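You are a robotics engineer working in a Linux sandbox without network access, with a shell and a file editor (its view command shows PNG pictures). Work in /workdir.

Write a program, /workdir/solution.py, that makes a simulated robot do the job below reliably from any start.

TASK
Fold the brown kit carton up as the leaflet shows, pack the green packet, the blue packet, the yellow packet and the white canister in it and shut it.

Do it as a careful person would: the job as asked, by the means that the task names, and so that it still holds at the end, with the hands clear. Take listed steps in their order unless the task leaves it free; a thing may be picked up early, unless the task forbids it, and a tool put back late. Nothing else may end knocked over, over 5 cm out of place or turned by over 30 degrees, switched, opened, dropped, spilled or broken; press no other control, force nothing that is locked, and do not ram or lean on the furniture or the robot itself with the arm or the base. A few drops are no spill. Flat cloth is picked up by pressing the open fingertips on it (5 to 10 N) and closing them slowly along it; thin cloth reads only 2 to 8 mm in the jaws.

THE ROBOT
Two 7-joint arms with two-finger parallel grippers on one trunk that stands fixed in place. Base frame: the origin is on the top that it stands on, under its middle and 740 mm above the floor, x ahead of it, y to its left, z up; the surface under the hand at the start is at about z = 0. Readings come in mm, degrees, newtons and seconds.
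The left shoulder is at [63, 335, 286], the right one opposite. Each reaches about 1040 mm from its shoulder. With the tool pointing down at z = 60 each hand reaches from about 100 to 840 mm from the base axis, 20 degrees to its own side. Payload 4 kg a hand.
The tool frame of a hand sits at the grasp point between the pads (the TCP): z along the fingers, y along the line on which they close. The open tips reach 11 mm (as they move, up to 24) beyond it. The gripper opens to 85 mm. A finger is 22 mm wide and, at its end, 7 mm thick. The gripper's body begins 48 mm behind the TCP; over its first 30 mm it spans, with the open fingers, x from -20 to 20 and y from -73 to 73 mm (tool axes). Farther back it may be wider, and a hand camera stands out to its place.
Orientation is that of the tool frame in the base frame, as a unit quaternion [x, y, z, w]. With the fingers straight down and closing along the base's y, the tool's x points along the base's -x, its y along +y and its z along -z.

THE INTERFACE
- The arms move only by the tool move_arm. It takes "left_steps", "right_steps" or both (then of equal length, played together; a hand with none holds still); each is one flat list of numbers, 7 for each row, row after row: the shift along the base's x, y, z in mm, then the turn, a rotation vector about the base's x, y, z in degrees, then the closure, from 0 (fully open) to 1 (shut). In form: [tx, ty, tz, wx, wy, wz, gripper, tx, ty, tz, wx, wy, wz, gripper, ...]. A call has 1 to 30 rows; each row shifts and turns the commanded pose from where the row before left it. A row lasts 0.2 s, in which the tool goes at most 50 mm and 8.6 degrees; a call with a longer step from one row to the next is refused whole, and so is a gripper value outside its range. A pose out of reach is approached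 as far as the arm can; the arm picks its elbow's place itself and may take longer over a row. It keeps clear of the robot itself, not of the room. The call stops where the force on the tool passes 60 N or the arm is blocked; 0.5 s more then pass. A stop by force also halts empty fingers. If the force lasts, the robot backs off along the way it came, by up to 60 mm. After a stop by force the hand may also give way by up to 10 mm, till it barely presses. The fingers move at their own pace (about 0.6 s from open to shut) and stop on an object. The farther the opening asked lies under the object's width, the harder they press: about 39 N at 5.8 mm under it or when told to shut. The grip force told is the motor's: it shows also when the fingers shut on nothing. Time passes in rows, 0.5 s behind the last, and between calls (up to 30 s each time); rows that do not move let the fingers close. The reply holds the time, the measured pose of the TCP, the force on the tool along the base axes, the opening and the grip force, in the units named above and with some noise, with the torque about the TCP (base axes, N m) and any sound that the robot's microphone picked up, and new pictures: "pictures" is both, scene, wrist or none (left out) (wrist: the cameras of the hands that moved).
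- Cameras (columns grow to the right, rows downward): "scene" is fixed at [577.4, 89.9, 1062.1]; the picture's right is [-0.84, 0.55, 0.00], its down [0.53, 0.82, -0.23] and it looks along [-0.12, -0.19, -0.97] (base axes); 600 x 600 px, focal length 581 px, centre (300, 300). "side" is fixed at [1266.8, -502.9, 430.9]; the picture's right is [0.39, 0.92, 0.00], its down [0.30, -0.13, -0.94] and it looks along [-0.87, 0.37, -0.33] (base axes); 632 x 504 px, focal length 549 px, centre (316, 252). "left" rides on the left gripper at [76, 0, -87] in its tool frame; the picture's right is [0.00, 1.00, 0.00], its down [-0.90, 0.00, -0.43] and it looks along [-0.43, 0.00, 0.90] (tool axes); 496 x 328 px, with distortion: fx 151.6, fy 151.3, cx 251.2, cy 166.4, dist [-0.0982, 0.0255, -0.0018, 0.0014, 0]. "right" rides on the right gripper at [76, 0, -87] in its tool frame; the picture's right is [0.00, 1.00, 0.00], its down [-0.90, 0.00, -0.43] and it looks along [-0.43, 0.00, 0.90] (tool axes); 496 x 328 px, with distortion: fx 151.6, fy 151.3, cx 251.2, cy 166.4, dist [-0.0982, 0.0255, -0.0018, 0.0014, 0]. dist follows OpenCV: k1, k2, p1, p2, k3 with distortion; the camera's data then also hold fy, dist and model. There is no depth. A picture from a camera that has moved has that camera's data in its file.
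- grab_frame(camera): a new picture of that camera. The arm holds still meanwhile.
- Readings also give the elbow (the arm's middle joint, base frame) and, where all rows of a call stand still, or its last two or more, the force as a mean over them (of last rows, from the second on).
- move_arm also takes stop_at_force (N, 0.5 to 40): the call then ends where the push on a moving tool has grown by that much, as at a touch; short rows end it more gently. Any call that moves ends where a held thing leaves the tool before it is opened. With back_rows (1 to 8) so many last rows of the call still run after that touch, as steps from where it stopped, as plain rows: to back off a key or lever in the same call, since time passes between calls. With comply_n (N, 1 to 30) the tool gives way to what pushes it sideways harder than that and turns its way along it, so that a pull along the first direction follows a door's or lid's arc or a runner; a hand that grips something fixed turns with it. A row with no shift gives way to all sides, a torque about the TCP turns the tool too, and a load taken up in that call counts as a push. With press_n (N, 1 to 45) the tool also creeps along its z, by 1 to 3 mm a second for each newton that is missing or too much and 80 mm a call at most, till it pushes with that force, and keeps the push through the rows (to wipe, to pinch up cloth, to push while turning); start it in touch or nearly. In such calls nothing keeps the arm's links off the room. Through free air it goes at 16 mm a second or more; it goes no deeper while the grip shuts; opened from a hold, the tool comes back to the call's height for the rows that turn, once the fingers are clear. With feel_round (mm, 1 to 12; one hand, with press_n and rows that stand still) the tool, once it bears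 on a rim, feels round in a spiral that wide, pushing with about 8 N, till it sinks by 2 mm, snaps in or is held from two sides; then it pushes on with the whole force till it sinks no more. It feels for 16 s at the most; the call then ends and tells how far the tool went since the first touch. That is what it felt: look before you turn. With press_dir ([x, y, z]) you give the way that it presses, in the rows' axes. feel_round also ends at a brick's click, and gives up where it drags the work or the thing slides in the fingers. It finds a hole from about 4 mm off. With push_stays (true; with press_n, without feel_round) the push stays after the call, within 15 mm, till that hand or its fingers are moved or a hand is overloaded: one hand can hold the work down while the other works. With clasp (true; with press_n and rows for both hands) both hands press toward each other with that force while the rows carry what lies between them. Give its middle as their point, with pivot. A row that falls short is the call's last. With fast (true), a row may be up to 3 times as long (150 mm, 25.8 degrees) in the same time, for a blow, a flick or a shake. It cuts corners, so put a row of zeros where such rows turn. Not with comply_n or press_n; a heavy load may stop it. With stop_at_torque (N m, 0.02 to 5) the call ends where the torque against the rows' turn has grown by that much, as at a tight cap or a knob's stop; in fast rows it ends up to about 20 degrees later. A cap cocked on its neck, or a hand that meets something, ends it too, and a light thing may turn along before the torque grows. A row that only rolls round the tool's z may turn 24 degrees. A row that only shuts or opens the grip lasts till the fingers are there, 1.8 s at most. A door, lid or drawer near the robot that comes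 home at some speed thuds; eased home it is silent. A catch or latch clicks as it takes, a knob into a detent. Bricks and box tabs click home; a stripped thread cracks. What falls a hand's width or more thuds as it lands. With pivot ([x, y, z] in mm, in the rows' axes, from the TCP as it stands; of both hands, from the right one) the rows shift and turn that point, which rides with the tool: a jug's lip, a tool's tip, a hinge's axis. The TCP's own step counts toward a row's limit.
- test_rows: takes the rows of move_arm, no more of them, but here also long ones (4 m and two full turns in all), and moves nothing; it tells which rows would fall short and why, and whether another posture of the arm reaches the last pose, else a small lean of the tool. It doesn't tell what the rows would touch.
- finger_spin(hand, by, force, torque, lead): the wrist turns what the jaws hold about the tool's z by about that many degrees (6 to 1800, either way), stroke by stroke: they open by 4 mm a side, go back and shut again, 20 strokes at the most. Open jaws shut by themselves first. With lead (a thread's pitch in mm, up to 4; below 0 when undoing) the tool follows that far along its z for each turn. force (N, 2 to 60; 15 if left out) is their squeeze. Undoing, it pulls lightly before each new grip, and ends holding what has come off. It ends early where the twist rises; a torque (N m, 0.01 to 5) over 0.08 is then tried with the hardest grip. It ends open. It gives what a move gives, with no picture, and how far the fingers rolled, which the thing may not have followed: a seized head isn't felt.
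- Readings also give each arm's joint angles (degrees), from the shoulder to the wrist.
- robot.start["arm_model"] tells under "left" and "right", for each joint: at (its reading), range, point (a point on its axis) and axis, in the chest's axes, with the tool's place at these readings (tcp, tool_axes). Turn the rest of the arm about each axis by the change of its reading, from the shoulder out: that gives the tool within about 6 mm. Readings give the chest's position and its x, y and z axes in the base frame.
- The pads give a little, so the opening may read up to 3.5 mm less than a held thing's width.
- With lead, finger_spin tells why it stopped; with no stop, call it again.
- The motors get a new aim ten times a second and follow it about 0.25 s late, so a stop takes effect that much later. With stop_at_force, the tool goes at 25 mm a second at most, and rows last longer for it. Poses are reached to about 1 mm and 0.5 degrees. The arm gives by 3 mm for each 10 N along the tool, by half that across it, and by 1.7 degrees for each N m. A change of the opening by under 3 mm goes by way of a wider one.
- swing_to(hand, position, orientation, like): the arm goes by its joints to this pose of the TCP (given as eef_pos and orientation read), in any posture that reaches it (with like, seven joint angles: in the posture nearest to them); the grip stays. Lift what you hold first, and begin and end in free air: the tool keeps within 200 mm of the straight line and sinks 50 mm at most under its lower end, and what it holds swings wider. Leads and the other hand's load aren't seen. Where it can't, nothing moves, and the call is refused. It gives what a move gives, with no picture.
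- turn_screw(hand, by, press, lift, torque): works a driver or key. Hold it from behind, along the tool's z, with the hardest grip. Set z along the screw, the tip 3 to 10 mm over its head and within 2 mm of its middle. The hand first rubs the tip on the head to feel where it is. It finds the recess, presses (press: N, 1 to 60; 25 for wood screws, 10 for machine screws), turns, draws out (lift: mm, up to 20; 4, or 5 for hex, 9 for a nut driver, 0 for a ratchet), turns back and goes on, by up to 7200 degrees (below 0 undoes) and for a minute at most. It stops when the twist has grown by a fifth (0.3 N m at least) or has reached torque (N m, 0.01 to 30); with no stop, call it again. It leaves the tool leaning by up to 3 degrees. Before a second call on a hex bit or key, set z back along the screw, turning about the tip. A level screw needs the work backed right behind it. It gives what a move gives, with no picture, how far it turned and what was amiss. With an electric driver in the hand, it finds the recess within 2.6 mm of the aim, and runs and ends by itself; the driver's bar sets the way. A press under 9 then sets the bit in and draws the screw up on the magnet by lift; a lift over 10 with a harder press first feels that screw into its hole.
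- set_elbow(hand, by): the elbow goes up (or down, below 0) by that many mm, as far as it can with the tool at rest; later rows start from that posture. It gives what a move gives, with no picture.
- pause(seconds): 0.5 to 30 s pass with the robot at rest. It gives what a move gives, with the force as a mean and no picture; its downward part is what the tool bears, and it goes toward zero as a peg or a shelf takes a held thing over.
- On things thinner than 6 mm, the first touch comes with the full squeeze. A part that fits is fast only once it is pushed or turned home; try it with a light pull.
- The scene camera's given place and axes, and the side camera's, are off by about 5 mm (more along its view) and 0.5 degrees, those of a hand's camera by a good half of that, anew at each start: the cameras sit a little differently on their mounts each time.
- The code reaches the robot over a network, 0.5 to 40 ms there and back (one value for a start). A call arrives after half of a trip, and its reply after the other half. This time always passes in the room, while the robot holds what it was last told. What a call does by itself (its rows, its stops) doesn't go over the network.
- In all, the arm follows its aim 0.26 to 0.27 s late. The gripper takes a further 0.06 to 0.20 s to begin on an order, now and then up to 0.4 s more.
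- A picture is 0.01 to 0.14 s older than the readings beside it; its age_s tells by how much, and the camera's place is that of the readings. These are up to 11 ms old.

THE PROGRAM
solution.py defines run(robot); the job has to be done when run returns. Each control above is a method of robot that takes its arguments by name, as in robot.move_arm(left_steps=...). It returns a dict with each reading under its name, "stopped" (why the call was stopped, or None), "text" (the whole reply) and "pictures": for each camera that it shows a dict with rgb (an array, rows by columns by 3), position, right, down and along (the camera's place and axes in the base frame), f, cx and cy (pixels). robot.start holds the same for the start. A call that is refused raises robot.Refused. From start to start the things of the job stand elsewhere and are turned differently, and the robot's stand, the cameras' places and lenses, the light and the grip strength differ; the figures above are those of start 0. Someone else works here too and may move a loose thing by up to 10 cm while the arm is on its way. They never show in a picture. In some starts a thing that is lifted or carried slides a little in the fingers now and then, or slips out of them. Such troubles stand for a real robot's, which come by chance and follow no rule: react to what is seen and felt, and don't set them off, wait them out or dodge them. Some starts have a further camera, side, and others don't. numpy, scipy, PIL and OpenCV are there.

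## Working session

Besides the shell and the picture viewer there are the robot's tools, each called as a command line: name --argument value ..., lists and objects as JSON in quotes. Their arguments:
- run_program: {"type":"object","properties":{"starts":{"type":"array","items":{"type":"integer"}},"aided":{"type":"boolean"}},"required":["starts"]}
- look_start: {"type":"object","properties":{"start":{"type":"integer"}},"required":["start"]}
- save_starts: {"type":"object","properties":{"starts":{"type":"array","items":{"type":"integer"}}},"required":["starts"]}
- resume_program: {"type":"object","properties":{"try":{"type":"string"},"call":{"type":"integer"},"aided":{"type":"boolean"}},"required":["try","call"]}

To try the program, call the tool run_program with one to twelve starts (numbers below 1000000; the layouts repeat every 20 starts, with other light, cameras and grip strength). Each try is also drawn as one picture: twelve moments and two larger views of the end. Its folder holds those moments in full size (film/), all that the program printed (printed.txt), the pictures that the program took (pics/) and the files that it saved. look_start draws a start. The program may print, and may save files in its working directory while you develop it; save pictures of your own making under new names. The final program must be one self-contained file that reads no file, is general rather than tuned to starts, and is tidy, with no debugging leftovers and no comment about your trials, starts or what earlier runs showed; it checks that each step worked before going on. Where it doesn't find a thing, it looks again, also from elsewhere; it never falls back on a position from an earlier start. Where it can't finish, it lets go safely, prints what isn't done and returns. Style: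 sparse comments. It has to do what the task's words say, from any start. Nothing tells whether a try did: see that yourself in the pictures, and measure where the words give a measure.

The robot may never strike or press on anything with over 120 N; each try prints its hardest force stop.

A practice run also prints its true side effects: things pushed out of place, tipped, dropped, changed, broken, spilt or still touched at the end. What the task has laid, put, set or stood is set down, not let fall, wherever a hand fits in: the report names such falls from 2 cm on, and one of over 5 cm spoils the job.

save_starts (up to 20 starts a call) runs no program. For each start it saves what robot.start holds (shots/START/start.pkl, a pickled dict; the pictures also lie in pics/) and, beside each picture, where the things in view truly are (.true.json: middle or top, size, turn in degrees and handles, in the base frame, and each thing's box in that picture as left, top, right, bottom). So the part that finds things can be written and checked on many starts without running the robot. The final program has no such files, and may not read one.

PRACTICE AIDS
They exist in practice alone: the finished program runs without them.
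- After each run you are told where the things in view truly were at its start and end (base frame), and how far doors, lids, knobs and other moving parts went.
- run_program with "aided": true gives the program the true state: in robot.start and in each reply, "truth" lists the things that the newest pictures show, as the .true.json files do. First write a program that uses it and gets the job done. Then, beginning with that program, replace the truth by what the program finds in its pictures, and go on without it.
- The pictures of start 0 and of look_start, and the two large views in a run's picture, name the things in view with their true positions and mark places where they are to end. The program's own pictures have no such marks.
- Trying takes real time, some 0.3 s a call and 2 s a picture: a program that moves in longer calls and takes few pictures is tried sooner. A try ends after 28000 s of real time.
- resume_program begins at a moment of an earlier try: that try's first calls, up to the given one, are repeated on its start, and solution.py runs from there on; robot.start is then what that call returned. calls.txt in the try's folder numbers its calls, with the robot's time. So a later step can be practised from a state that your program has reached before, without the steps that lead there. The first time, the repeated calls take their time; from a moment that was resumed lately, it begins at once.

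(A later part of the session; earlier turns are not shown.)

run_program --starts '[600,601,602,603,604,605,606,607,608,609,610,611]'

```text
start 600: the program ran to its end; ended at 1124 s after 551 calls; force stops 0; side effects: none; picture: runs/064_start600/film.png
truly, at the start (base frame, mm): brown kit carton middle [366.0, -76.0, 2.0], turned 119.0 degrees; green packet middle [631.0, -161.0, 9.0], turned -58.0 degrees; brown kit carton inside top [365.0, -77.0, 3.0], turned 119.0 degrees; blue packet middle [534.0, -259.0, 9.0], turned -150.0 degrees; yellow packet middle [137.0, 8.0, 9.0], turned -48.0 degrees; white canister middle [191.0, 129.0, 9.0], turned -45.0 degrees; carton leaflet middle [444.0, -523.0, 133.0], turned 140.0 degrees; brown kit carton left back ear middle [338.0, -224.0, 2.0], turned to 0.0 degrees (shut 90.0, open 0.0); brown kit carton right front ear middle [396.0, 73.0, 2.0], turned to -0.0 degrees (shut 90.0, open 0.0); brown kit carton left side middle [422.0, -178.0, 2.0], turned to 0.0 degrees (shut 90.0, open 0.0); brown kit carton inner wall middle [499.0, -3.0, 2.0], turned to -0.0 degrees (shut 90.0, open 0.0); brown kit carton wall top middle [475.0, -16.0, 2.0], turned to -0.0 degrees (shut 90.0, open 0.0); brown kit carton front wall middle [451.0, -30.0, 2.0], turned to -0.0 degrees (shut 90.0, open 0.0); brown kit carton left lid wing middle [251.0, -260.0, 2.0], turned to 0.0 degrees (shut 90.0, open 0.0); brown kit carton right side middle [310.0, 26.0, 2.0], turned to 0.0 degrees (shut 90.0, open 0.0); brown kit carton left front ear middle [508.0, -131.0, 2.0], turned to -0.0 degrees (shut 90.0, open 0.0)
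truly, at the end (base frame, mm): brown kit carton middle [386.0, -142.0, 2.0], turned -29.0 degrees; green packet middle [424.0, -132.0, 12.0], turned -119.0 degrees; brown kit carton inside top [386.0, -140.0, 3.0], turned -29.0 degrees; blue packet middle [499.0, -373.0, 9.0], turned -153.0 degrees; yellow packet middle [137.0, 8.0, 9.0], turned -48.0 degrees; white canister middle [191.0, 129.0, 9.0], turned -45.0 degrees; carton leaflet middle [444.0, -523.0, 133.0], turned 140.0 degrees
truly, parts that move: brown kit carton left back ear turns from 90 (shut) to 0 (open) degrees: 0 at the start, -14.9 to 153.6 on the way, 88.2 at the end; brown kit carton right front ear turns from 90 (shut) to 0 (open) degrees: -0 at the start, -18.5 to 152.5 on the way, 89.6 at the end; brown kit carton left side turns from 90 (shut) to 0 (open) degrees: 0 at the start, 0 to 141.7 on the way, 89.5 at the end; brown kit carton inner wall turns from 90 (shut) to 0 (open) degrees: -0 at the start, -0.7 to 108.7 on the way, 88.8 at the end; brown kit carton wall top turns from 90 (shut) to 0 (open) degrees: -0 at the start, -0 to 97.7 on the way, 90.4 at the end; brown kit carton front wall turns from 90 (shut) to 0 (open) degrees: -0 at the start, -0 to 91.4 on the way, 89.4 at the end; brown kit carton left lid wing turns from 90 (shut) to 0 (open) degrees: 0 at the start, 0 to 148.1 on the way, 86.4 at the end; brown kit carton right side turns from 90 (shut) to 0 (open) degrees: 0 at the start, 0 to 142.7 on the way, 89.5 at the end
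Setback: the jaws did not get the blue packet alone
Gave up: GiveUp('the blue packet is not to be seen'). Not done: packing the blue packet, packing the yellow packet, packing the white canister, shutting the lid.

start 601: the program ran to its end; ended at 1224 s after 572 calls; force stops 0; side effects: none; picture: runs/064_start601/film.png
truly, at the start (base frame, mm): brown kit carton middle [340.0, -9.0, 2.0], turned 149.0 degrees; green packet middle [499.0, -160.0, 9.0], turned 100.0 degrees; brown kit carton inside top [339.0, -10.0, 3.0], turned 149.0 degrees; blue packet middle [413.0, -251.0, 9.0], turned 84.0 degrees; yellow packet middle [169.0, 115.0, 9.0], turned 28.0 degrees; white canister middle [66.0, 56.0, 9.0], turned 82.0 degrees; brown kit carton inner wall middle [419.0, 121.0, 2.0], turned to -0.0 degrees (shut 90.0, open 0.0); brown kit carton wall top middle [405.0, 97.0, 2.0], turned to -0.0 degrees (shut 90.0, open 0.0); brown kit carton front wall middle [390.0, 74.0, 2.0], turned to -0.0 degrees (shut 90.0, open 0.0); brown kit carton left front ear middle [490.0, 14.0, 2.0], turned to -0.0 degrees (shut 90.0, open 0.0); brown kit carton right front ear middle [292.0, 135.0, 2.0], turned to -0.0 degrees (shut 90.0, open 0.0); brown kit carton left side middle [439.0, -69.0, 2.0], turned to 0.0 degrees (shut 90.0, open 0.0); brown kit carton left back ear middle [389.0, -151.0, 2.0], turned to 0.0 degrees (shut 90.0, open 0.0); brown kit carton right side middle [241.0, 52.0, 2.0], turned to 0.0 degrees (shut 90.0, open 0.0); brown kit carton left lid wing middle [331.0, -226.0, 2.0], turned to 0.0 degrees (shut 90.0, open 0.0); brown kit carton back wall middle [290.0, -91.0, 2.0], turned to -0.0 degrees (shut 90.0, open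 0.0)
truly, at the end (base frame, mm): brown kit carton middle [467.0, -45.0, 2.0], turned 149.0 degrees; green packet middle [550.0, -350.0, 9.0], turned 100.0 degrees; brown kit carton inside top [466.0, -47.0, 3.0], turned 149.0 degrees; blue packet middle [600.0, -424.0, 9.0], turned 84.0 degrees; yellow packet middle [169.0, 115.0, 9.0], turned 28.0 degrees; white canister middle [66.0, 56.0, 9.0], turned 82.0 degrees; carton leaflet middle [424.0, -530.0, 133.0], turned 145.0 degrees
truly, parts that move: brown kit carton inner wall turns from 90 (shut) to 0 (open) degrees: -0 at the start, -1.6 to 120.8 on the way, 70.9 at the end; brown kit carton wall top turns from 90 (shut) to 0 (open) degrees: -0 at the start, -0.1 to 67.5 on the way, 36.3 at the end; brown kit carton front wall turns from 90 (shut) to 0 (open) degrees: -0 at the start, -0 to 92 on the way, 47.9 at the end; brown kit carton left front ear turns from 90 (shut) to 0 (open) degrees: -0 at the start, -7.3 to 155.9 on the way, 89.1 at the end; brown kit carton right front ear turns from 90 (shut) to 0 (open) degrees: -0 at the start, -18.3 to 153.6 on the way, 88.6 at the end; brown kit carton left side turns from 90 (shut) to 0 (open) degrees: 0 at the start, 0 to 138.1 on the way, 82.3 at the end; brown kit carton left back ear turns from 90 (shut) to 0 (open) degrees: 0 at the start, -7.2 to 153.5 on the way, 88 at the end; brown kit carton right side turns from 90 (shut) to 0 (open) degrees: 0 at the start, 0 to 142.7 on the way, 85.2 at the end
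Setback: the jaws did not get the blue packet alone
Setback: the fingers slide off the card's edge
Setback: the fingers slide off the card's edge
Setback: the fingers slide off the card's edge
Setback: the tabs did not click home
Setback: the tabs did not click home
Setback: the tabs did not click home
Setback: the tabs did not click home
Setback: the tabs did not click home
Setback: the tabs did not click home
Gave up: GiveUp('the tabs did not click home'). Not done: locking the front wall, creasing the wings, creasing the flap, raising the back wall, packing the green packet, packing the blue packet, packing the yellow packet, packing the white canister, shutting the lid.

start 602: the program ran to its end; ended at 1127 s after 586 calls; force stops 0; side effects: none; picture: runs/064_start602/film.png
truly, at the start (base frame, mm): brown kit carton middle [309.0, -87.0, 2.0], turned 148.0 degrees; green packet middle [452.0, -313.0, 9.0], turned -57.0 degrees; brown kit carton inside top [309.0, -89.0, 3.0], turned 148.0 degrees; blue packet middle [507.0, -225.0, 9.0], turned 122.0 degrees; yellow packet middle [103.0, -10.0, 9.0], turned 89.0 degrees; white canister middle [46.0, 105.0, 9.0], turned 161.0 degrees; carton leaflet middle [411.0, -635.0, 133.0], turned 141.0 degrees; brown kit carton wall top middle [375.0, 18.0, 2.0], turned to -0.0 degrees (shut 90.0, open 0.0); brown kit carton front wall middle [360.0, -6.0, 2.0], turned to -0.0 degrees (shut 90.0, open 0.0); brown kit carton inner wall middle [390.0, 41.0, 2.0], turned to -0.0 degrees (shut 90.0, open 0.0); brown kit carton left front ear middle [459.0, -66.0, 2.0], turned to -0.0 degrees (shut 90.0, open 0.0); brown kit carton right front ear middle [263.0, 57.0, 2.0], turned to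 -0.0 degrees (shut 90.0, open 0.0); brown kit carton left side middle [408.0, -149.0, 2.0], turned to 0.0 degrees (shut 90.0, open 0.0); brown kit carton right side middle [211.0, -26.0, 2.0], turned to 0.0 degrees (shut 90.0, open 0.0); brown kit carton back wall middle [258.0, -169.0, 2.0], turned to -0.0 degrees (shut 90.0, open 0.0); brown kit carton left back ear middle [357.0, -230.0, 2.0], turned to 0.0 degrees (shut 90.0, open 0.0)
truly, at the end (base frame, mm): carton leaflet middle [411.0, -635.0, 133.0], turned 141.0 degrees; brown kit carton wall top middle [271.0, -290.0, 51.0], turned to 88.2 degrees (shut 90.0, open 0.0); brown kit carton front wall middle [269.0, -293.0, 26.0], turned to 89.4 degrees (shut 90.0, open 0.0); brown kit carton inner wall middle [273.0, -287.0, 27.0], turned to 91.0 degrees (shut 90.0, open 0.0); brown kit carton right side middle [384.0, -278.0, 26.0], turned to 89.5 degrees (shut 90.0, open 0.0); brown kit carton right lid wing middle [383.0, -272.0, 30.0], turned to 87.8 degrees (shut 90.0, open 0.0)
truly, parts that move: brown kit carton wall top turns from 90 (shut) to 0 (open) degrees: -0 at the start, -0.1 to 93.8 on the way, 88.2 at the end; brown kit carton front wall turns from 90 (shut) to 0 (open) degrees: -0 at the start, -0 to 91.5 on the way, 89.4 at the end; brown kit carton inner wall turns from 90 (shut) to 0 (open) degrees: -0 at the start, -0.8 to 108.3 on the way, 91 at the end; brown kit carton left front ear turns from 90 (shut) to 0 (open) degrees: -0 at the start, -10.2 to 154.5 on the way, 89.6 at the end; brown kit carton right front ear turns from 90 (shut) to 0 (open) degrees: -0 at the start, -19.4 to 152.1 on the way, 89.6 at the end; brown kit carton left side turns from 90 (shut) to 0 (open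) degrees: 0 at the start, 0 to 139.5 on the way, 89.2 at the end; brown kit carton right side turns from 90 (shut) to 0 (open) degrees: 0 at the start, 0 to 143.1 on the way, 89.5 at the end; brown kit carton back wall turns from 90 (shut) to 0 (open) degrees: -0 at the start, -0.1 to 90.5 on the way, 87.5 at the end
The carton is folded, packed and shut.

start 603: the program ran to its end; ended at 1348 s after 706 calls; force stops 0; side effects: none; picture: runs/064_start603/film.png
truly, at the start (base frame, mm): brown kit carton middle [258.0, -338.0, 2.0], turned 62.0 degrees; green packet middle [324.0, -636.0, 9.0], turned -26.0 degrees; brown kit carton inside top [257.0, -337.0, 3.0], turned 62.0 degrees; blue packet middle [168.0, -624.0, 9.0], turned 34.0 degrees; yellow packet middle [324.0, -75.0, 9.0], turned -64.0 degrees; white canister middle [308.0, -170.0, 9.0], turned -74.0 degrees; brown kit carton right side middle [314.0, -236.0, 2.0], turned to 0.0 degrees (shut 90.0, open 0.0); brown kit carton right back ear middle [229.0, -190.0, 2.0], turned to 0.0 degrees (shut 90.0, open 0.0); brown kit carton right front ear middle [399.0, -282.0, 2.0], turned to -0.0 degrees (shut 90.0, open 0.0); brown kit carton left front ear middle [289.0, -486.0, 2.0], turned to -0.0 degrees (shut 90.0, open 0.0); brown kit carton right lid wing middle [141.0, -154.0, 2.0], turned to 0.0 degrees (shut 90.0, open 0.0); brown kit carton inner wall middle [392.0, -410.0, 2.0], turned to -0.0 degrees (shut 90.0, open 0.0); brown kit carton wall top middle [367.0, -397.0, 2.0], turned to -0.0 degrees (shut 90.0, open 0.0); brown kit carton front wall middle [343.0, -384.0, 2.0], turned to -0.0 degrees (shut 90.0, open 0.0); brown kit carton left side middle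 [203.0, -440.0, 2.0], turned to 0.0 degrees (shut 90.0, open 0.0); brown kit carton back wall middle [174.0, -292.0, 2.0], turned to -0.0 degrees (shut 90.0, open 0.0)
truly, at the end (base frame, mm): brown kit carton inside top [412.0, 70.0, 3.0], turned 179.0 degrees
truly, parts that move: brown kit carton right side turns from 90 (shut) to 0 (open) degrees: 0 at the start, 0 to 140.9 on the way, 89.1 at the end; brown kit carton right back ear turns from 90 (shut) to 0 (open) degrees: 0 at the start, -13.1 to 152.7 on the way, 89.4 at the end; brown kit carton right front ear turns from 90 (shut) to 0 (open) degrees: -0 at the start, -13.1 to 153.5 on the way, 89.6 at the end; brown kit carton left front ear turns from 90 (shut) to 0 (open) degrees: -0 at the start, -14.4 to 153.4 on the way, 89.6 at the end; brown kit carton right lid wing turns from 90 (shut) to 0 (open) degrees: 0 at the start, 0 to 150.1 on the way, 87.7 at the end; brown kit carton inner wall turns from 90 (shut) to 0 (open) degrees: -0 at the start, -0.5 to 108 on the way, 92 at the end; brown kit carton wall top turns from 90 (shut) to 0 (open) degrees: -0 at the start, -0 to 96.9 on the way, 87.1 at the end; brown kit carton front wall turns from 90 (shut) to 0 (open) degrees: -0 at the start, -0.1 to 91.8 on the way, 89.4 at the end
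Setback: the jaws did not get the white canister alone
The carton is folded, packed and shut.

start 604: the program ran to its end; ended at 1318 s after 702 calls; force stops 0; side effects: none; picture: runs/064_start604/film.png
truly, at the start (base frame, mm): brown kit carton middle [237.0, -229.0, 2.0], turned 59.0 degrees; green packet middle [311.0, -458.0, 9.0], turned -121.0 degrees; brown kit carton inside top [236.0, -228.0, 3.0], turned 59.0 degrees; blue packet middle [176.0, -436.0, 9.0], turned -70.0 degrees; yellow packet middle [297.0, -19.0, 9.0], turned 155.0 degrees; white canister middle [273.0, 42.0, 9.0], turned 87.0 degrees; brown kit carton right front ear middle [380.0, -180.0, 2.0], turned to -0.0 degrees (shut 90.0, open 0.0); brown kit carton left front ear middle [261.0, -379.0, 2.0], turned to -0.0 degrees (shut 90.0, open 0.0); brown kit carton inner wall middle [367.0, -307.0, 2.0], turned to -0.0 degrees (shut 90.0, open 0.0); brown kit carton right side middle [297.0, -130.0, 2.0], turned to 0.0 degrees (shut 90.0, open 0.0); brown kit carton wall top middle [344.0, -293.0, 2.0], turned to -0.0 degrees (shut 90.0, open 0.0); brown kit carton front wall middle [320.0, -279.0, 2.0], turned to -0.0 degrees (shut 90.0, open 0.0)
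truly, at the end (base frame, mm): brown kit carton inside top [305.0, 229.0, 3.0], turned -151.0 degrees; brown kit carton wall top middle [270.0, 291.0, 51.0], turned to 90.3 degrees (shut 90.0, open 0.0); brown kit carton front wall middle [269.0, 293.0, 26.0], turned to 89.4 degrees (shut 90.0, open 0.0); brown kit carton inner wall middle [272.0, 287.0, 26.0], turned to 88.9 degrees (shut 90.0, open 0.0); brown kit carton left side middle [384.0, 275.0, 26.0], turned to 89.5 degrees (shut 90.0, open 0.0)
truly, parts that move: brown kit carton right front ear turns from 90 (shut) to 0 (open) degrees: -0 at the start, -12.5 to 151.6 on the way, 89.6 at the end; brown kit carton left front ear turns from 90 (shut) to 0 (open) degrees: -0 at the start, -13.1 to 153.1 on the way, 89.6 at the end; brown kit carton inner wall turns from 90 (shut) to 0 (open) degrees: -0 at the start, -0.7 to 108 on the way, 88.9 at the end; brown kit carton right side turns from 90 (shut) to 0 (open) degrees: 0 at the start, 0 to 140.6 on the way, 89.5 at the end; brown kit carton wall top turns from 90 (shut) to 0 (open) degrees: -0 at the start, -0 to 96.4 on the way, 90.3 at the end; brown kit carton front wall turns from 90 (shut) to 0 (open) degrees: -0 at the start, -0 to 91.8 on the way, 89.4 at the end; brown kit carton back wall turns from 90 (shut) to 0 (open) degrees: -0 at the start, -2 to 90.5 on the way, 87.4 at the end; brown kit carton left back ear turns from 90 (shut) to 0 (open) degrees: 0 at the start, -13 to 153.6 on the way, 89.4 at the end
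The carton is folded, packed and shut.

start 605: the program ran to its end; ended at 1166 s after 593 calls; force stops 0; side effects: none; picture: runs/064_start605/film.png
truly, at the start (base frame, mm): brown kit carton middle [388.0, -31.0, 2.0], turned 125.0 degrees; green packet middle [617.0, -205.0, 9.0], turned -68.0 degrees; brown kit carton inside top [387.0, -32.0, 3.0], turned 125.0 degrees; blue packet middle [517.0, -229.0, 9.0], turned 106.0 degrees; yellow packet middle [218.0, 76.0, 9.0], turned 153.0 degrees; white canister middle [260.0, 126.0, 9.0], turned 79.0 degrees; carton leaflet middle [493.0, -473.0, 133.0], turned 145.0 degrees; brown kit carton right front ear middle [402.0, 120.0, 2.0], turned to -0.0 degrees (shut 90.0, open 0.0); brown kit carton wall top middle [491.0, 39.0, 2.0], turned to -0.0 degrees (shut 90.0, open 0.0); brown kit carton inner wall middle [513.0, 55.0, 2.0], turned to -0.0 degrees (shut 90.0, open 0.0); brown kit carton front wall middle [468.0, 24.0, 2.0], turned to -0.0 degrees (shut 90.0, open 0.0); brown kit carton right side middle [322.0, 64.0, 2.0], turned to 0.0 degrees (shut 90.0, open 0.0); brown kit carton left back ear middle [376.0, -181.0, 2.0], turned to 0.0 degrees (shut 90.0, open 0.0); brown kit carton left side middle [455.0, -127.0, 2.0], turned to 0.0 degrees (shut 90.0, open 0.0); brown kit carton left lid wing middle [292.0, -226.0, 2.0], turned to 0.0 degrees (shut 90.0, open 0.0); brown kit carton left front ear middle [535.0, -71.0, 2.0], turned to -0.0 degrees (shut 90.0, open 0.0)
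truly, at the end (base frame, mm): brown kit carton middle [526.0, -14.0, 2.0], turned 104.0 degrees; brown kit carton inside top [524.0, -14.0, 3.0], turned 104.0 degrees; carton leaflet middle [493.0, -473.0, 133.0], turned 145.0 degrees
truly, parts that move: brown kit carton right front ear turns from 90 (shut) to 0 (open) degrees: -0 at the start, -18.3 to 153.5 on the way, 89.6 at the end; brown kit carton wall top turns from 90 (shut) to 0 (open) degrees: -0 at the start, -0.1 to 97.4 on the way, 88.4 at the end; brown kit carton inner wall turns from 90 (shut) to 0 (open) degrees: -0 at the start, -0.7 to 110.7 on the way, 90.7 at the end; brown kit carton front wall turns from 90 (shut) to 0 (open) degrees: -0 at the start, -0 to 91.5 on the way, 89.4 at the end; brown kit carton right side turns from 90 (shut) to 0 (open) degrees: 0 at the start, 0 to 142.7 on the way, 89.3 at the end; brown kit carton left back ear turns from 90 (shut) to 0 (open) degrees: 0 at the start, -9.4 to 152.6 on the way, 89.4 at the end; brown kit carton left side turns from 90 (shut) to 0 (open) degrees: 0 at the start, 0 to 139.1 on the way, 89.4 at the end; brown kit carton left lid wing turns from 90 (shut) to 0 (open) degrees: 0 at the start, 0 to 148.9 on the way, 87.8 at the end
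The carton is folded, packed and shut.

start 606: the program ran to its end; ended at 1191 s after 586 calls; force stops 0; side effects: none; picture: runs/064_start606/film.png
truly, at the start (base frame, mm): brown kit carton middle [297.0, 15.0, 2.0], turned 109.0 degrees; green packet middle [456.0, -156.0, 9.0], turned -123.0 degrees; brown kit carton inside top [296.0, 15.0, 3.0], turned 109.0 degrees; blue packet middle [533.0, -280.0, 9.0], turned -40.0 degrees; yellow packet middle [183.0, 273.0, 9.0], turned 96.0 degrees; white canister middle [53.0, 113.0, 9.0], turned -24.0 degrees; brown kit carton right front ear middle [352.0, 156.0, 2.0], turned to -0.0 degrees (shut 90.0, open 0.0); carton leaflet middle [406.0, -489.0, 133.0], turned 140.0 degrees; brown kit carton left front ear middle [427.0, -64.0, 2.0], turned to -0.0 degrees (shut 90.0, open 0.0); brown kit carton inner wall middle [441.0, 63.0, 2.0], turned to -0.0 degrees (shut 90.0, open 0.0); brown kit carton wall top middle [415.0, 55.0, 2.0], turned to -0.0 degrees (shut 90.0, open 0.0); brown kit carton front wall middle [388.0, 46.0, 2.0], turned to -0.0 degrees (shut 90.0, open 0.0); brown kit carton left side middle [334.0, -95.0, 2.0], turned to 0.0 degrees (shut 90.0, open 0.0); brown kit carton right side middle [260.0, 125.0, 2.0], turned to 0.0 degrees (shut 90.0, open 0.0); brown kit carton left back ear middle [243.0, -125.0, 2.0], turned to 0.0 degrees (shut 90.0, open 0.0); brown kit carton right back ear middle [169.0, 94.0, 2.0], turned to 0.0 degrees (shut 90.0, open 0.0)
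truly, at the end (base frame, mm): carton leaflet middle [406.0, -489.0, 133.0], turned 140.0 degrees
truly, parts that move: brown kit carton right front ear turns from 90 (shut) to 0 (open) degrees: -0 at the start, -11.9 to 153.3 on the way, 89.6 at the end; brown kit carton left front ear turns from 90 (shut) to 0 (open) degrees: -0 at the start, -14 to 153.9 on the way, 89.6 at the end; brown kit carton inner wall turns from 90 (shut) to 0 (open) degrees: -0 at the start, -0.7 to 107.7 on the way, 91.5 at the end; brown kit carton wall top turns from 90 (shut) to 0 (open) degrees: -0 at the start, -0 to 97.5 on the way, 87.7 at the end; brown kit carton front wall turns from 90 (shut) to 0 (open) degrees: -0 at the start, -0 to 90.5 on the way, 89.4 at the end; brown kit carton left side turns from 90 (shut) to 0 (open) degrees: 0 at the start, 0 to 141.3 on the way, 89.3 at the end; brown kit carton right side turns from 90 (shut) to 0 (open) degrees: 0 at the start, 0 to 140.3 on the way, 89.2 at the end; brown kit carton left back ear turns from 90 (shut) to 0 (open) degrees: 0 at the start, -13.9 to 152.4 on the way, 89.4 at the end
The carton is folded, packed and shut.

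start 607: the program ran to its end; ended at 1122 s after 552 calls; force stops 0; side effects: none; picture: runs/064_start607/film.png
truly, at the start (base frame, mm): brown kit carton middle [297.0, 30.0, 2.0], turned 99.0 degrees; green packet middle [519.0, -215.0, 9.0], turned 43.0 degrees; brown kit carton inside top [295.0, 29.0, 3.0], turned 99.0 degrees; blue packet middle [426.0, -195.0, 9.0], turned 167.0 degrees; yellow packet middle [24.0, 166.0, 9.0], turned -107.0 degrees; white canister middle [162.0, 194.0, 9.0], turned 119.0 degrees; brown kit carton right front ear middle [376.0, 159.0, 2.0], turned to -0.0 degrees (shut 90.0, open 0.0); brown kit carton inner wall middle [446.0, 52.0, 2.0], turned to -0.0 degrees (shut 90.0, open 0.0); brown kit carton wall top middle [419.0, 48.0, 2.0], turned to -0.0 degrees (shut 90.0, open 0.0); brown kit carton front wall middle [392.0, 44.0, 2.0], turned to -0.0 degrees (shut 90.0, open 0.0); brown kit carton left front ear middle [410.0, -70.0, 2.0], turned to -0.0 degrees (shut 90.0, open 0.0); brown kit carton right side middle [279.0, 144.0, 2.0], turned to 0.0 degrees (shut 90.0, open 0.0); brown kit carton left side middle [314.0, -85.0, 2.0], turned to 0.0 degrees (shut 90.0, open 0.0); brown kit carton left back ear middle [219.0, -100.0, 2.0], turned to 0.0 degrees (shut 90.0, open 0.0); carton leaflet middle [393.0, -473.0, 133.0], turned 145.0 degrees; brown kit carton right back ear middle [185.0, 130.0, 2.0], turned to 0.0 degrees (shut 90.0, open 0.0)
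truly, at the end (base frame, mm): carton leaflet middle [393.0, -473.0, 133.0], turned 145.0 degrees
truly, parts that move: brown kit carton right front ear turns from 90 (shut) to 0 (open) degrees: -0 at the start, -13.7 to 152.6 on the way, 89.6 at the end; brown kit carton inner wall turns from 90 (shut) to 0 (open) degrees: -0 at the start, -0.7 to 107.3 on the way, 91.1 at the end; brown kit carton wall top turns from 90 (shut) to 0 (open) degrees: -0 at the start, -0.1 to 97.8 on the way, 88.1 at the end; brown kit carton front wall turns from 90 (shut) to 0 (open) degrees: -0 at the start, -0 to 91.7 on the way, 89.4 at the end; brown kit carton left front ear turns from 90 (shut) to 0 (open) degrees: -0 at the start, -14.8 to 153.2 on the way, 89.6 at the end; brown kit carton right side turns from 90 (shut) to 0 (open) degrees: 0 at the start, 0 to 141.1 on the way, 89.2 at the end; brown kit carton left side turns from 90 (shut) to 0 (open) degrees: 0 at the start, 0 to 141.7 on the way, 89.4 at the end; brown kit carton left back ear turns from 90 (shut) to 0 (open) degrees: 0 at the start, -14.8 to 152.8 on the way, 89.4 at the end
The carton is folded, packed and shut.

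start 608: the program ran to its end; ended at 1078 s after 550 calls; force stops 0; side effects: none; picture: runs/064_start608/film.png
truly, at the start (base frame, mm): brown kit carton middle [346.0, -87.0, 2.0], turned 154.0 degrees; green packet middle [596.0, -289.0, 9.0], turned -178.0 degrees; brown kit carton inside top [346.0, -89.0, 3.0], turned 154.0 degrees; blue packet middle [491.0, -235.0, 9.0], turned 179.0 degrees; yellow packet middle [187.0, 56.0, 9.0], turned -107.0 degrees; white canister middle [236.0, 234.0, 9.0], turned 126.0 degrees; carton leaflet middle [478.0, -550.0, 133.0], turned 151.0 degrees; brown kit carton inner wall middle [413.0, 49.0, 2.0], turned to -0.0 degrees (shut 90.0, open 0.0); brown kit carton wall top middle [401.0, 24.0, 2.0], turned to -0.0 degrees (shut 90.0, open 0.0); brown kit carton front wall middle [389.0, -1.0, 2.0], turned to -0.0 degrees (shut 90.0, open 0.0); brown kit carton left lid wing middle [357.0, -305.0, 2.0], turned to 0.0 degrees (shut 90.0, open 0.0); brown kit carton left front ear middle [494.0, -51.0, 2.0], turned to -0.0 degrees (shut 90.0, open 0.0); brown kit carton left back ear middle [408.0, -224.0, 2.0], turned to 0.0 degrees (shut 90.0, open 0.0); brown kit carton right front ear middle [285.0, 51.0, 2.0], turned to -0.0 degrees (shut 90.0, open 0.0); brown kit carton left side middle [451.0, -139.0, 2.0], turned to 0.0 degrees (shut 90.0, open 0.0); brown kit carton lid middle [264.0, -255.0, 2.0], turned to -0.0 degrees (shut 90.0, open 0.0)
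truly, at the end (base frame, mm): carton leaflet middle [478.0, -550.0, 133.0], turned 151.0 degrees; brown kit carton wall top middle [307.0, -295.0, 51.0], turned to 87.3 degrees (shut 90.0, open 0.0); brown kit carton front wall middle [305.0, -298.0, 26.0], turned to 89.4 degrees (shut 90.0, open 0.0); brown kit carton inner wall middle [309.0, -292.0, 27.0], turned to 91.8 degrees (shut 90.0, open 0.0); brown kit carton lid flap middle [311.0, -288.0, 29.0], turned to 86.6 degrees (shut 90.0, open 0.0); brown kit carton right lid wing middle [419.0, -274.0, 31.0], turned to 87.8 degrees (shut 90.0, open 0.0); brown kit carton right side middle [420.0, -279.0, 26.0], turned to 89.3 degrees (shut 90.0, open 0.0)
truly, parts that move: brown kit carton inner wall turns from 90 (shut) to 0 (open) degrees: -0 at the start, -1.6 to 108.1 on the way, 91.8 at the end; brown kit carton wall top turns from 90 (shut) to 0 (open) degrees: -0 at the start, -0 to 96.7 on the way, 87.3 at the end; brown kit carton front wall turns from 90 (shut) to 0 (open) degrees: -0 at the start, -0 to 91.8 on the way, 89.4 at the end; brown kit carton left lid wing turns from 90 (shut) to 0 (open) degrees: 0 at the start, 0 to 147.1 on the way, 87.8 at the end; brown kit carton left front ear turns from 90 (shut) to 0 (open) degrees: -0 at the start, -10.3 to 152.9 on the way, 89.6 at the end; brown kit carton left back ear turns from 90 (shut) to 0 (open) degrees: 0 at the start, -10.3 to 152.7 on the way, 89.4 at the end; brown kit carton right front ear turns from 90 (shut) to 0 (open) degrees: -0 at the start, -14.9 to 154 on the way, 89.6 at the end; brown kit carton left side turns from 90 (shut) to 0 (open) degrees: 0 at the start, 0 to 139.5 on the way, 89.2 at the end
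The carton is folded, packed and shut.

start 609: the program ran to its end; ended at 1174 s after 617 calls; force stops 0; side effects: none; picture: runs/064_start609/film.png
truly, at the start (base frame, mm): brown kit carton middle [360.0, -290.0, 2.0], turned 54.0 degrees; green packet middle [288.0, -477.0, 9.0], turned 46.0 degrees; brown kit carton inside top [359.0, -289.0, 3.0], turned 54.0 degrees; blue packet middle [336.0, -653.0, 9.0], turned -40.0 degrees; yellow packet middle [392.0, -20.0, 9.0], turned -35.0 degrees; white canister middle [326.0, -39.0, 9.0], turned 170.0 degrees; brown kit carton left front ear middle [371.0, -441.0, 2.0], turned to -0.0 degrees (shut 90.0, open 0.0); brown kit carton right back ear middle [351.0, -140.0, 2.0], turned to 0.0 degrees (shut 90.0, open 0.0); brown kit carton right lid wing middle [268.0, -93.0, 2.0], turned to 0.0 degrees (shut 90.0, open 0.0); brown kit carton left side middle [292.0, -384.0, 2.0], turned to 0.0 degrees (shut 90.0, open 0.0); brown kit carton right side middle [429.0, -196.0, 2.0], turned to 0.0 degrees (shut 90.0, open 0.0); brown kit carton inner wall middle [483.0, -379.0, 2.0], turned to -0.0 degrees (shut 90.0, open 0.0); brown kit carton wall top middle [461.0, -363.0, 2.0], turned to -0.0 degrees (shut 90.0, open 0.0); brown kit carton front wall middle [438.0, -347.0, 2.0], turned to -0.0 degrees (shut 90.0, open 0.0); brown kit carton back wall middle [283.0, -234.0, 2.0], turned to -0.0 degrees (shut 90.0, open 0.0); brown kit carton lid middle [209.0, -180.0, 2.0], turned to -0.0 degrees (shut 90.0, open 0.0)
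truly, at the end (base frame, mm): carton leaflet middle [73.0, -752.0, 133.0], turned 104.0 degrees
truly, parts that move: brown kit carton left front ear turns from 90 (shut) to 0 (open) degrees: -0 at the start, -16.9 to 154.1 on the way, 89.6 at the end; brown kit carton right back ear turns from 90 (shut) to 0 (open) degrees: 0 at the start, -11.9 to 152.4 on the way, 89.4 at the end; brown kit carton right lid wing turns from 90 (shut) to 0 (open) degrees: 0 at the start, 0 to 147.1 on the way, 87.7 at the end; brown kit carton left side turns from 90 (shut) to 0 (open) degrees: 0 at the start, 0 to 142.1 on the way, 89.2 at the end; brown kit carton right side turns from 90 (shut) to 0 (open) degrees: 0 at the start, 0 to 140.3 on the way, 89.3 at the end; brown kit carton inner wall turns from 90 (shut) to 0 (open) degrees: -0 at the start, -0.6 to 110.8 on the way, 91.1 at the end; brown kit carton wall top turns from 90 (shut) to 0 (open) degrees: -0 at the start, -0 to 97.3 on the way, 88.1 at the end; brown kit carton front wall turns from 90 (shut) to 0 (open) degrees: -0 at the start, -0.1 to 91.5 on the way, 89.4 at the end
Setback: the jaws did not get the white canister alone
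The carton is folded, packed and shut.

start 610: the program ran to its end; ended at 1208 s after 607 calls; force stops 0; side effects: none; picture: runs/064_start610/film.png
truly, at the start (base frame, mm): brown kit carton middle [252.0, -12.0, 2.0], turned -96.0 degrees; green packet middle [184.0, 211.0, 9.0], turned -64.0 degrees; brown kit carton inside top [254.0, -12.0, 3.0], turned -96.0 degrees; blue packet middle [295.0, 233.0, 9.0], turned -148.0 degrees; yellow packet middle [165.0, -237.0, 9.0], turned -78.0 degrees; white canister middle [256.0, -218.0, 9.0], turned 127.0 degrees; carton leaflet middle [488.0, 373.0, 133.0], turned -80.0 degrees; brown kit carton right lid wing middle [431.0, -136.0, 2.0], turned to 0.0 degrees (shut 90.0, open 0.0); brown kit carton left lid wing middle [452.0, 74.0, 2.0], turned to 0.0 degrees (shut 90.0, open 0.0); brown kit carton left back ear middle [359.0, 94.0, 2.0], turned to 0.0 degrees (shut 90.0, open 0.0); brown kit carton right back ear middle [336.0, -137.0, 2.0], turned to 0.0 degrees (shut 90.0, open 0.0); brown kit carton lid flap middle [525.0, -39.0, 2.0], turned to 0.0 degrees (shut 90.0, open 0.0); brown kit carton lid middle [439.0, -30.0, 2.0], turned to -0.0 degrees (shut 90.0, open 0.0); brown kit carton back wall middle [348.0, -22.0, 2.0], turned to -0.0 degrees (shut 90.0, open 0.0); brown kit carton left side middle [263.0, 103.0, 2.0], turned to 0.0 degrees (shut 90.0, open 0.0); brown kit carton right side middle [241.0, -128.0, 2.0], turned to 0.0 degrees (shut 90.0, open 0.0)
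truly, at the end (base frame, mm): brown kit carton middle [527.0, -51.0, 2.0], turned 166.0 degrees; brown kit carton inside top [527.0, -53.0, 3.0], turned 166.0 degrees; carton leaflet middle [488.0, 373.0, 133.0], turned -80.0 degrees
truly, parts that move: brown kit carton right lid wing turns from 90 (shut) to 0 (open) degrees: 0 at the start, 0 to 149.3 on the way, 87.8 at the end; brown kit carton left lid wing turns from 90 (shut) to 0 (open) degrees: 0 at the start, 0 to 147.2 on the way, 87.8 at the end; brown kit carton left back ear turns from 90 (shut) to 0 (open) degrees: 0 at the start, -11.9 to 153.5 on the way, 89.4 at the end; brown kit carton right back ear turns from 90 (shut) to 0 (open) degrees: 0 at the start, -12.6 to 152.2 on the way, 89.4 at the end; brown kit carton lid flap turns from 90 (shut) to 0 (open) degrees: 0 at the start, 0 to 102.5 on the way, 86.7 at the end; brown kit carton lid turns from 90 (shut) to 0 (open) degrees: -0 at the start, -0.6 to 92.9 on the way, 92.9 at the end; brown kit carton back wall turns from 90 (shut) to 0 (open) degrees: -0 at the start, -0.1 to 90.5 on the way, 87.4 at the end; brown kit carton left side turns from 90 (shut) to 0 (open) degrees: 0 at the start, 0 to 140.3 on the way, 89.2 at the end
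The carton is folded, packed and shut.

start 611: the program ran to its end; ended at 1243 s after 637 calls; force stops 0; side effects: none; picture: runs/064_start611/film.png
truly, at the start (base frame, mm): brown kit carton middle [223.0, 7.0, 2.0], turned -86.0 degrees; green packet middle [125.0, 209.0, 9.0], turned -167.0 degrees; brown kit carton inside top [225.0, 7.0, 3.0], turned -86.0 degrees; blue packet middle [221.0, 277.0, 9.0], turned 52.0 degrees; yellow packet middle [151.0, -233.0, 9.0], turned -96.0 degrees; white canister middle [338.0, -179.0, 9.0], turned -158.0 degrees; brown kit carton left lid wing middle [406.0, 125.0, 2.0], turned to 0.0 degrees (shut 90.0, open 0.0); carton leaflet middle [437.0, 409.0, 133.0], turned -81.0 degrees; brown kit carton left back ear middle [311.0, 129.0, 2.0], turned to 0.0 degrees (shut 90.0, open 0.0); brown kit carton right lid wing middle [420.0, -86.0, 2.0], turned to 0.0 degrees (shut 90.0, open 0.0); brown kit carton right back ear middle [326.0, -102.0, 2.0], turned to 0.0 degrees (shut 90.0, open 0.0); brown kit carton lid middle [410.0, 19.0, 2.0], turned to -0.0 degrees (shut 90.0, open 0.0); brown kit carton lid flap middle [496.0, 25.0, 2.0], turned to 0.0 degrees (shut 90.0, open 0.0); brown kit carton back wall middle [319.0, 13.0, 2.0], turned to -0.0 degrees (shut 90.0, open 0.0); brown kit carton left side middle [216.0, 123.0, 2.0], turned to 0.0 degrees (shut 90.0, open 0.0); brown kit carton right side middle [230.0, -109.0, 2.0], turned to 0.0 degrees (shut 90.0, open 0.0)
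truly, at the end (base frame, mm): carton leaflet middle [437.0, 409.0, 133.0], turned -81.0 degrees
truly, parts that move: brown kit carton left lid wing turns from 90 (shut) to 0 (open) degrees: 0 at the start, 0 to 146 on the way, 87.7 at the end; brown kit carton left back ear turns from 90 (shut) to 0 (open) degrees: 0 at the start, -14.6 to 153.3 on the way, 89.4 at the end; brown kit carton right lid wing turns from 90 (shut) to 0 (open) degrees: 0 at the start, 0 to 150.7 on the way, 87.8 at the end; brown kit carton right back ear turns from 90 (shut) to 0 (open) degrees: 0 at the start, -11.8 to 152.2 on the way, 89.4 at the end; brown kit carton lid turns from 90 (shut) to 0 (open) degrees: -0 at the start, -0.3 to 92.8 on the way, 92.8 at the end; brown kit carton lid flap turns from 90 (shut) to 0 (open) degrees: 0 at the start, 0 to 102.2 on the way, 86.8 at the end; brown kit carton back wall turns from 90 (shut) to 0 (open) degrees: -0 at the start, -0.2 to 90.5 on the way, 87.4 at the end; brown kit carton left side turns from 90 (shut) to 0 (open) degrees: 0 at the start, 0 to 141.6 on the way, 89.1 at the end
Setback: the green packet slipped out
The carton is folded, packed and shut.
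```

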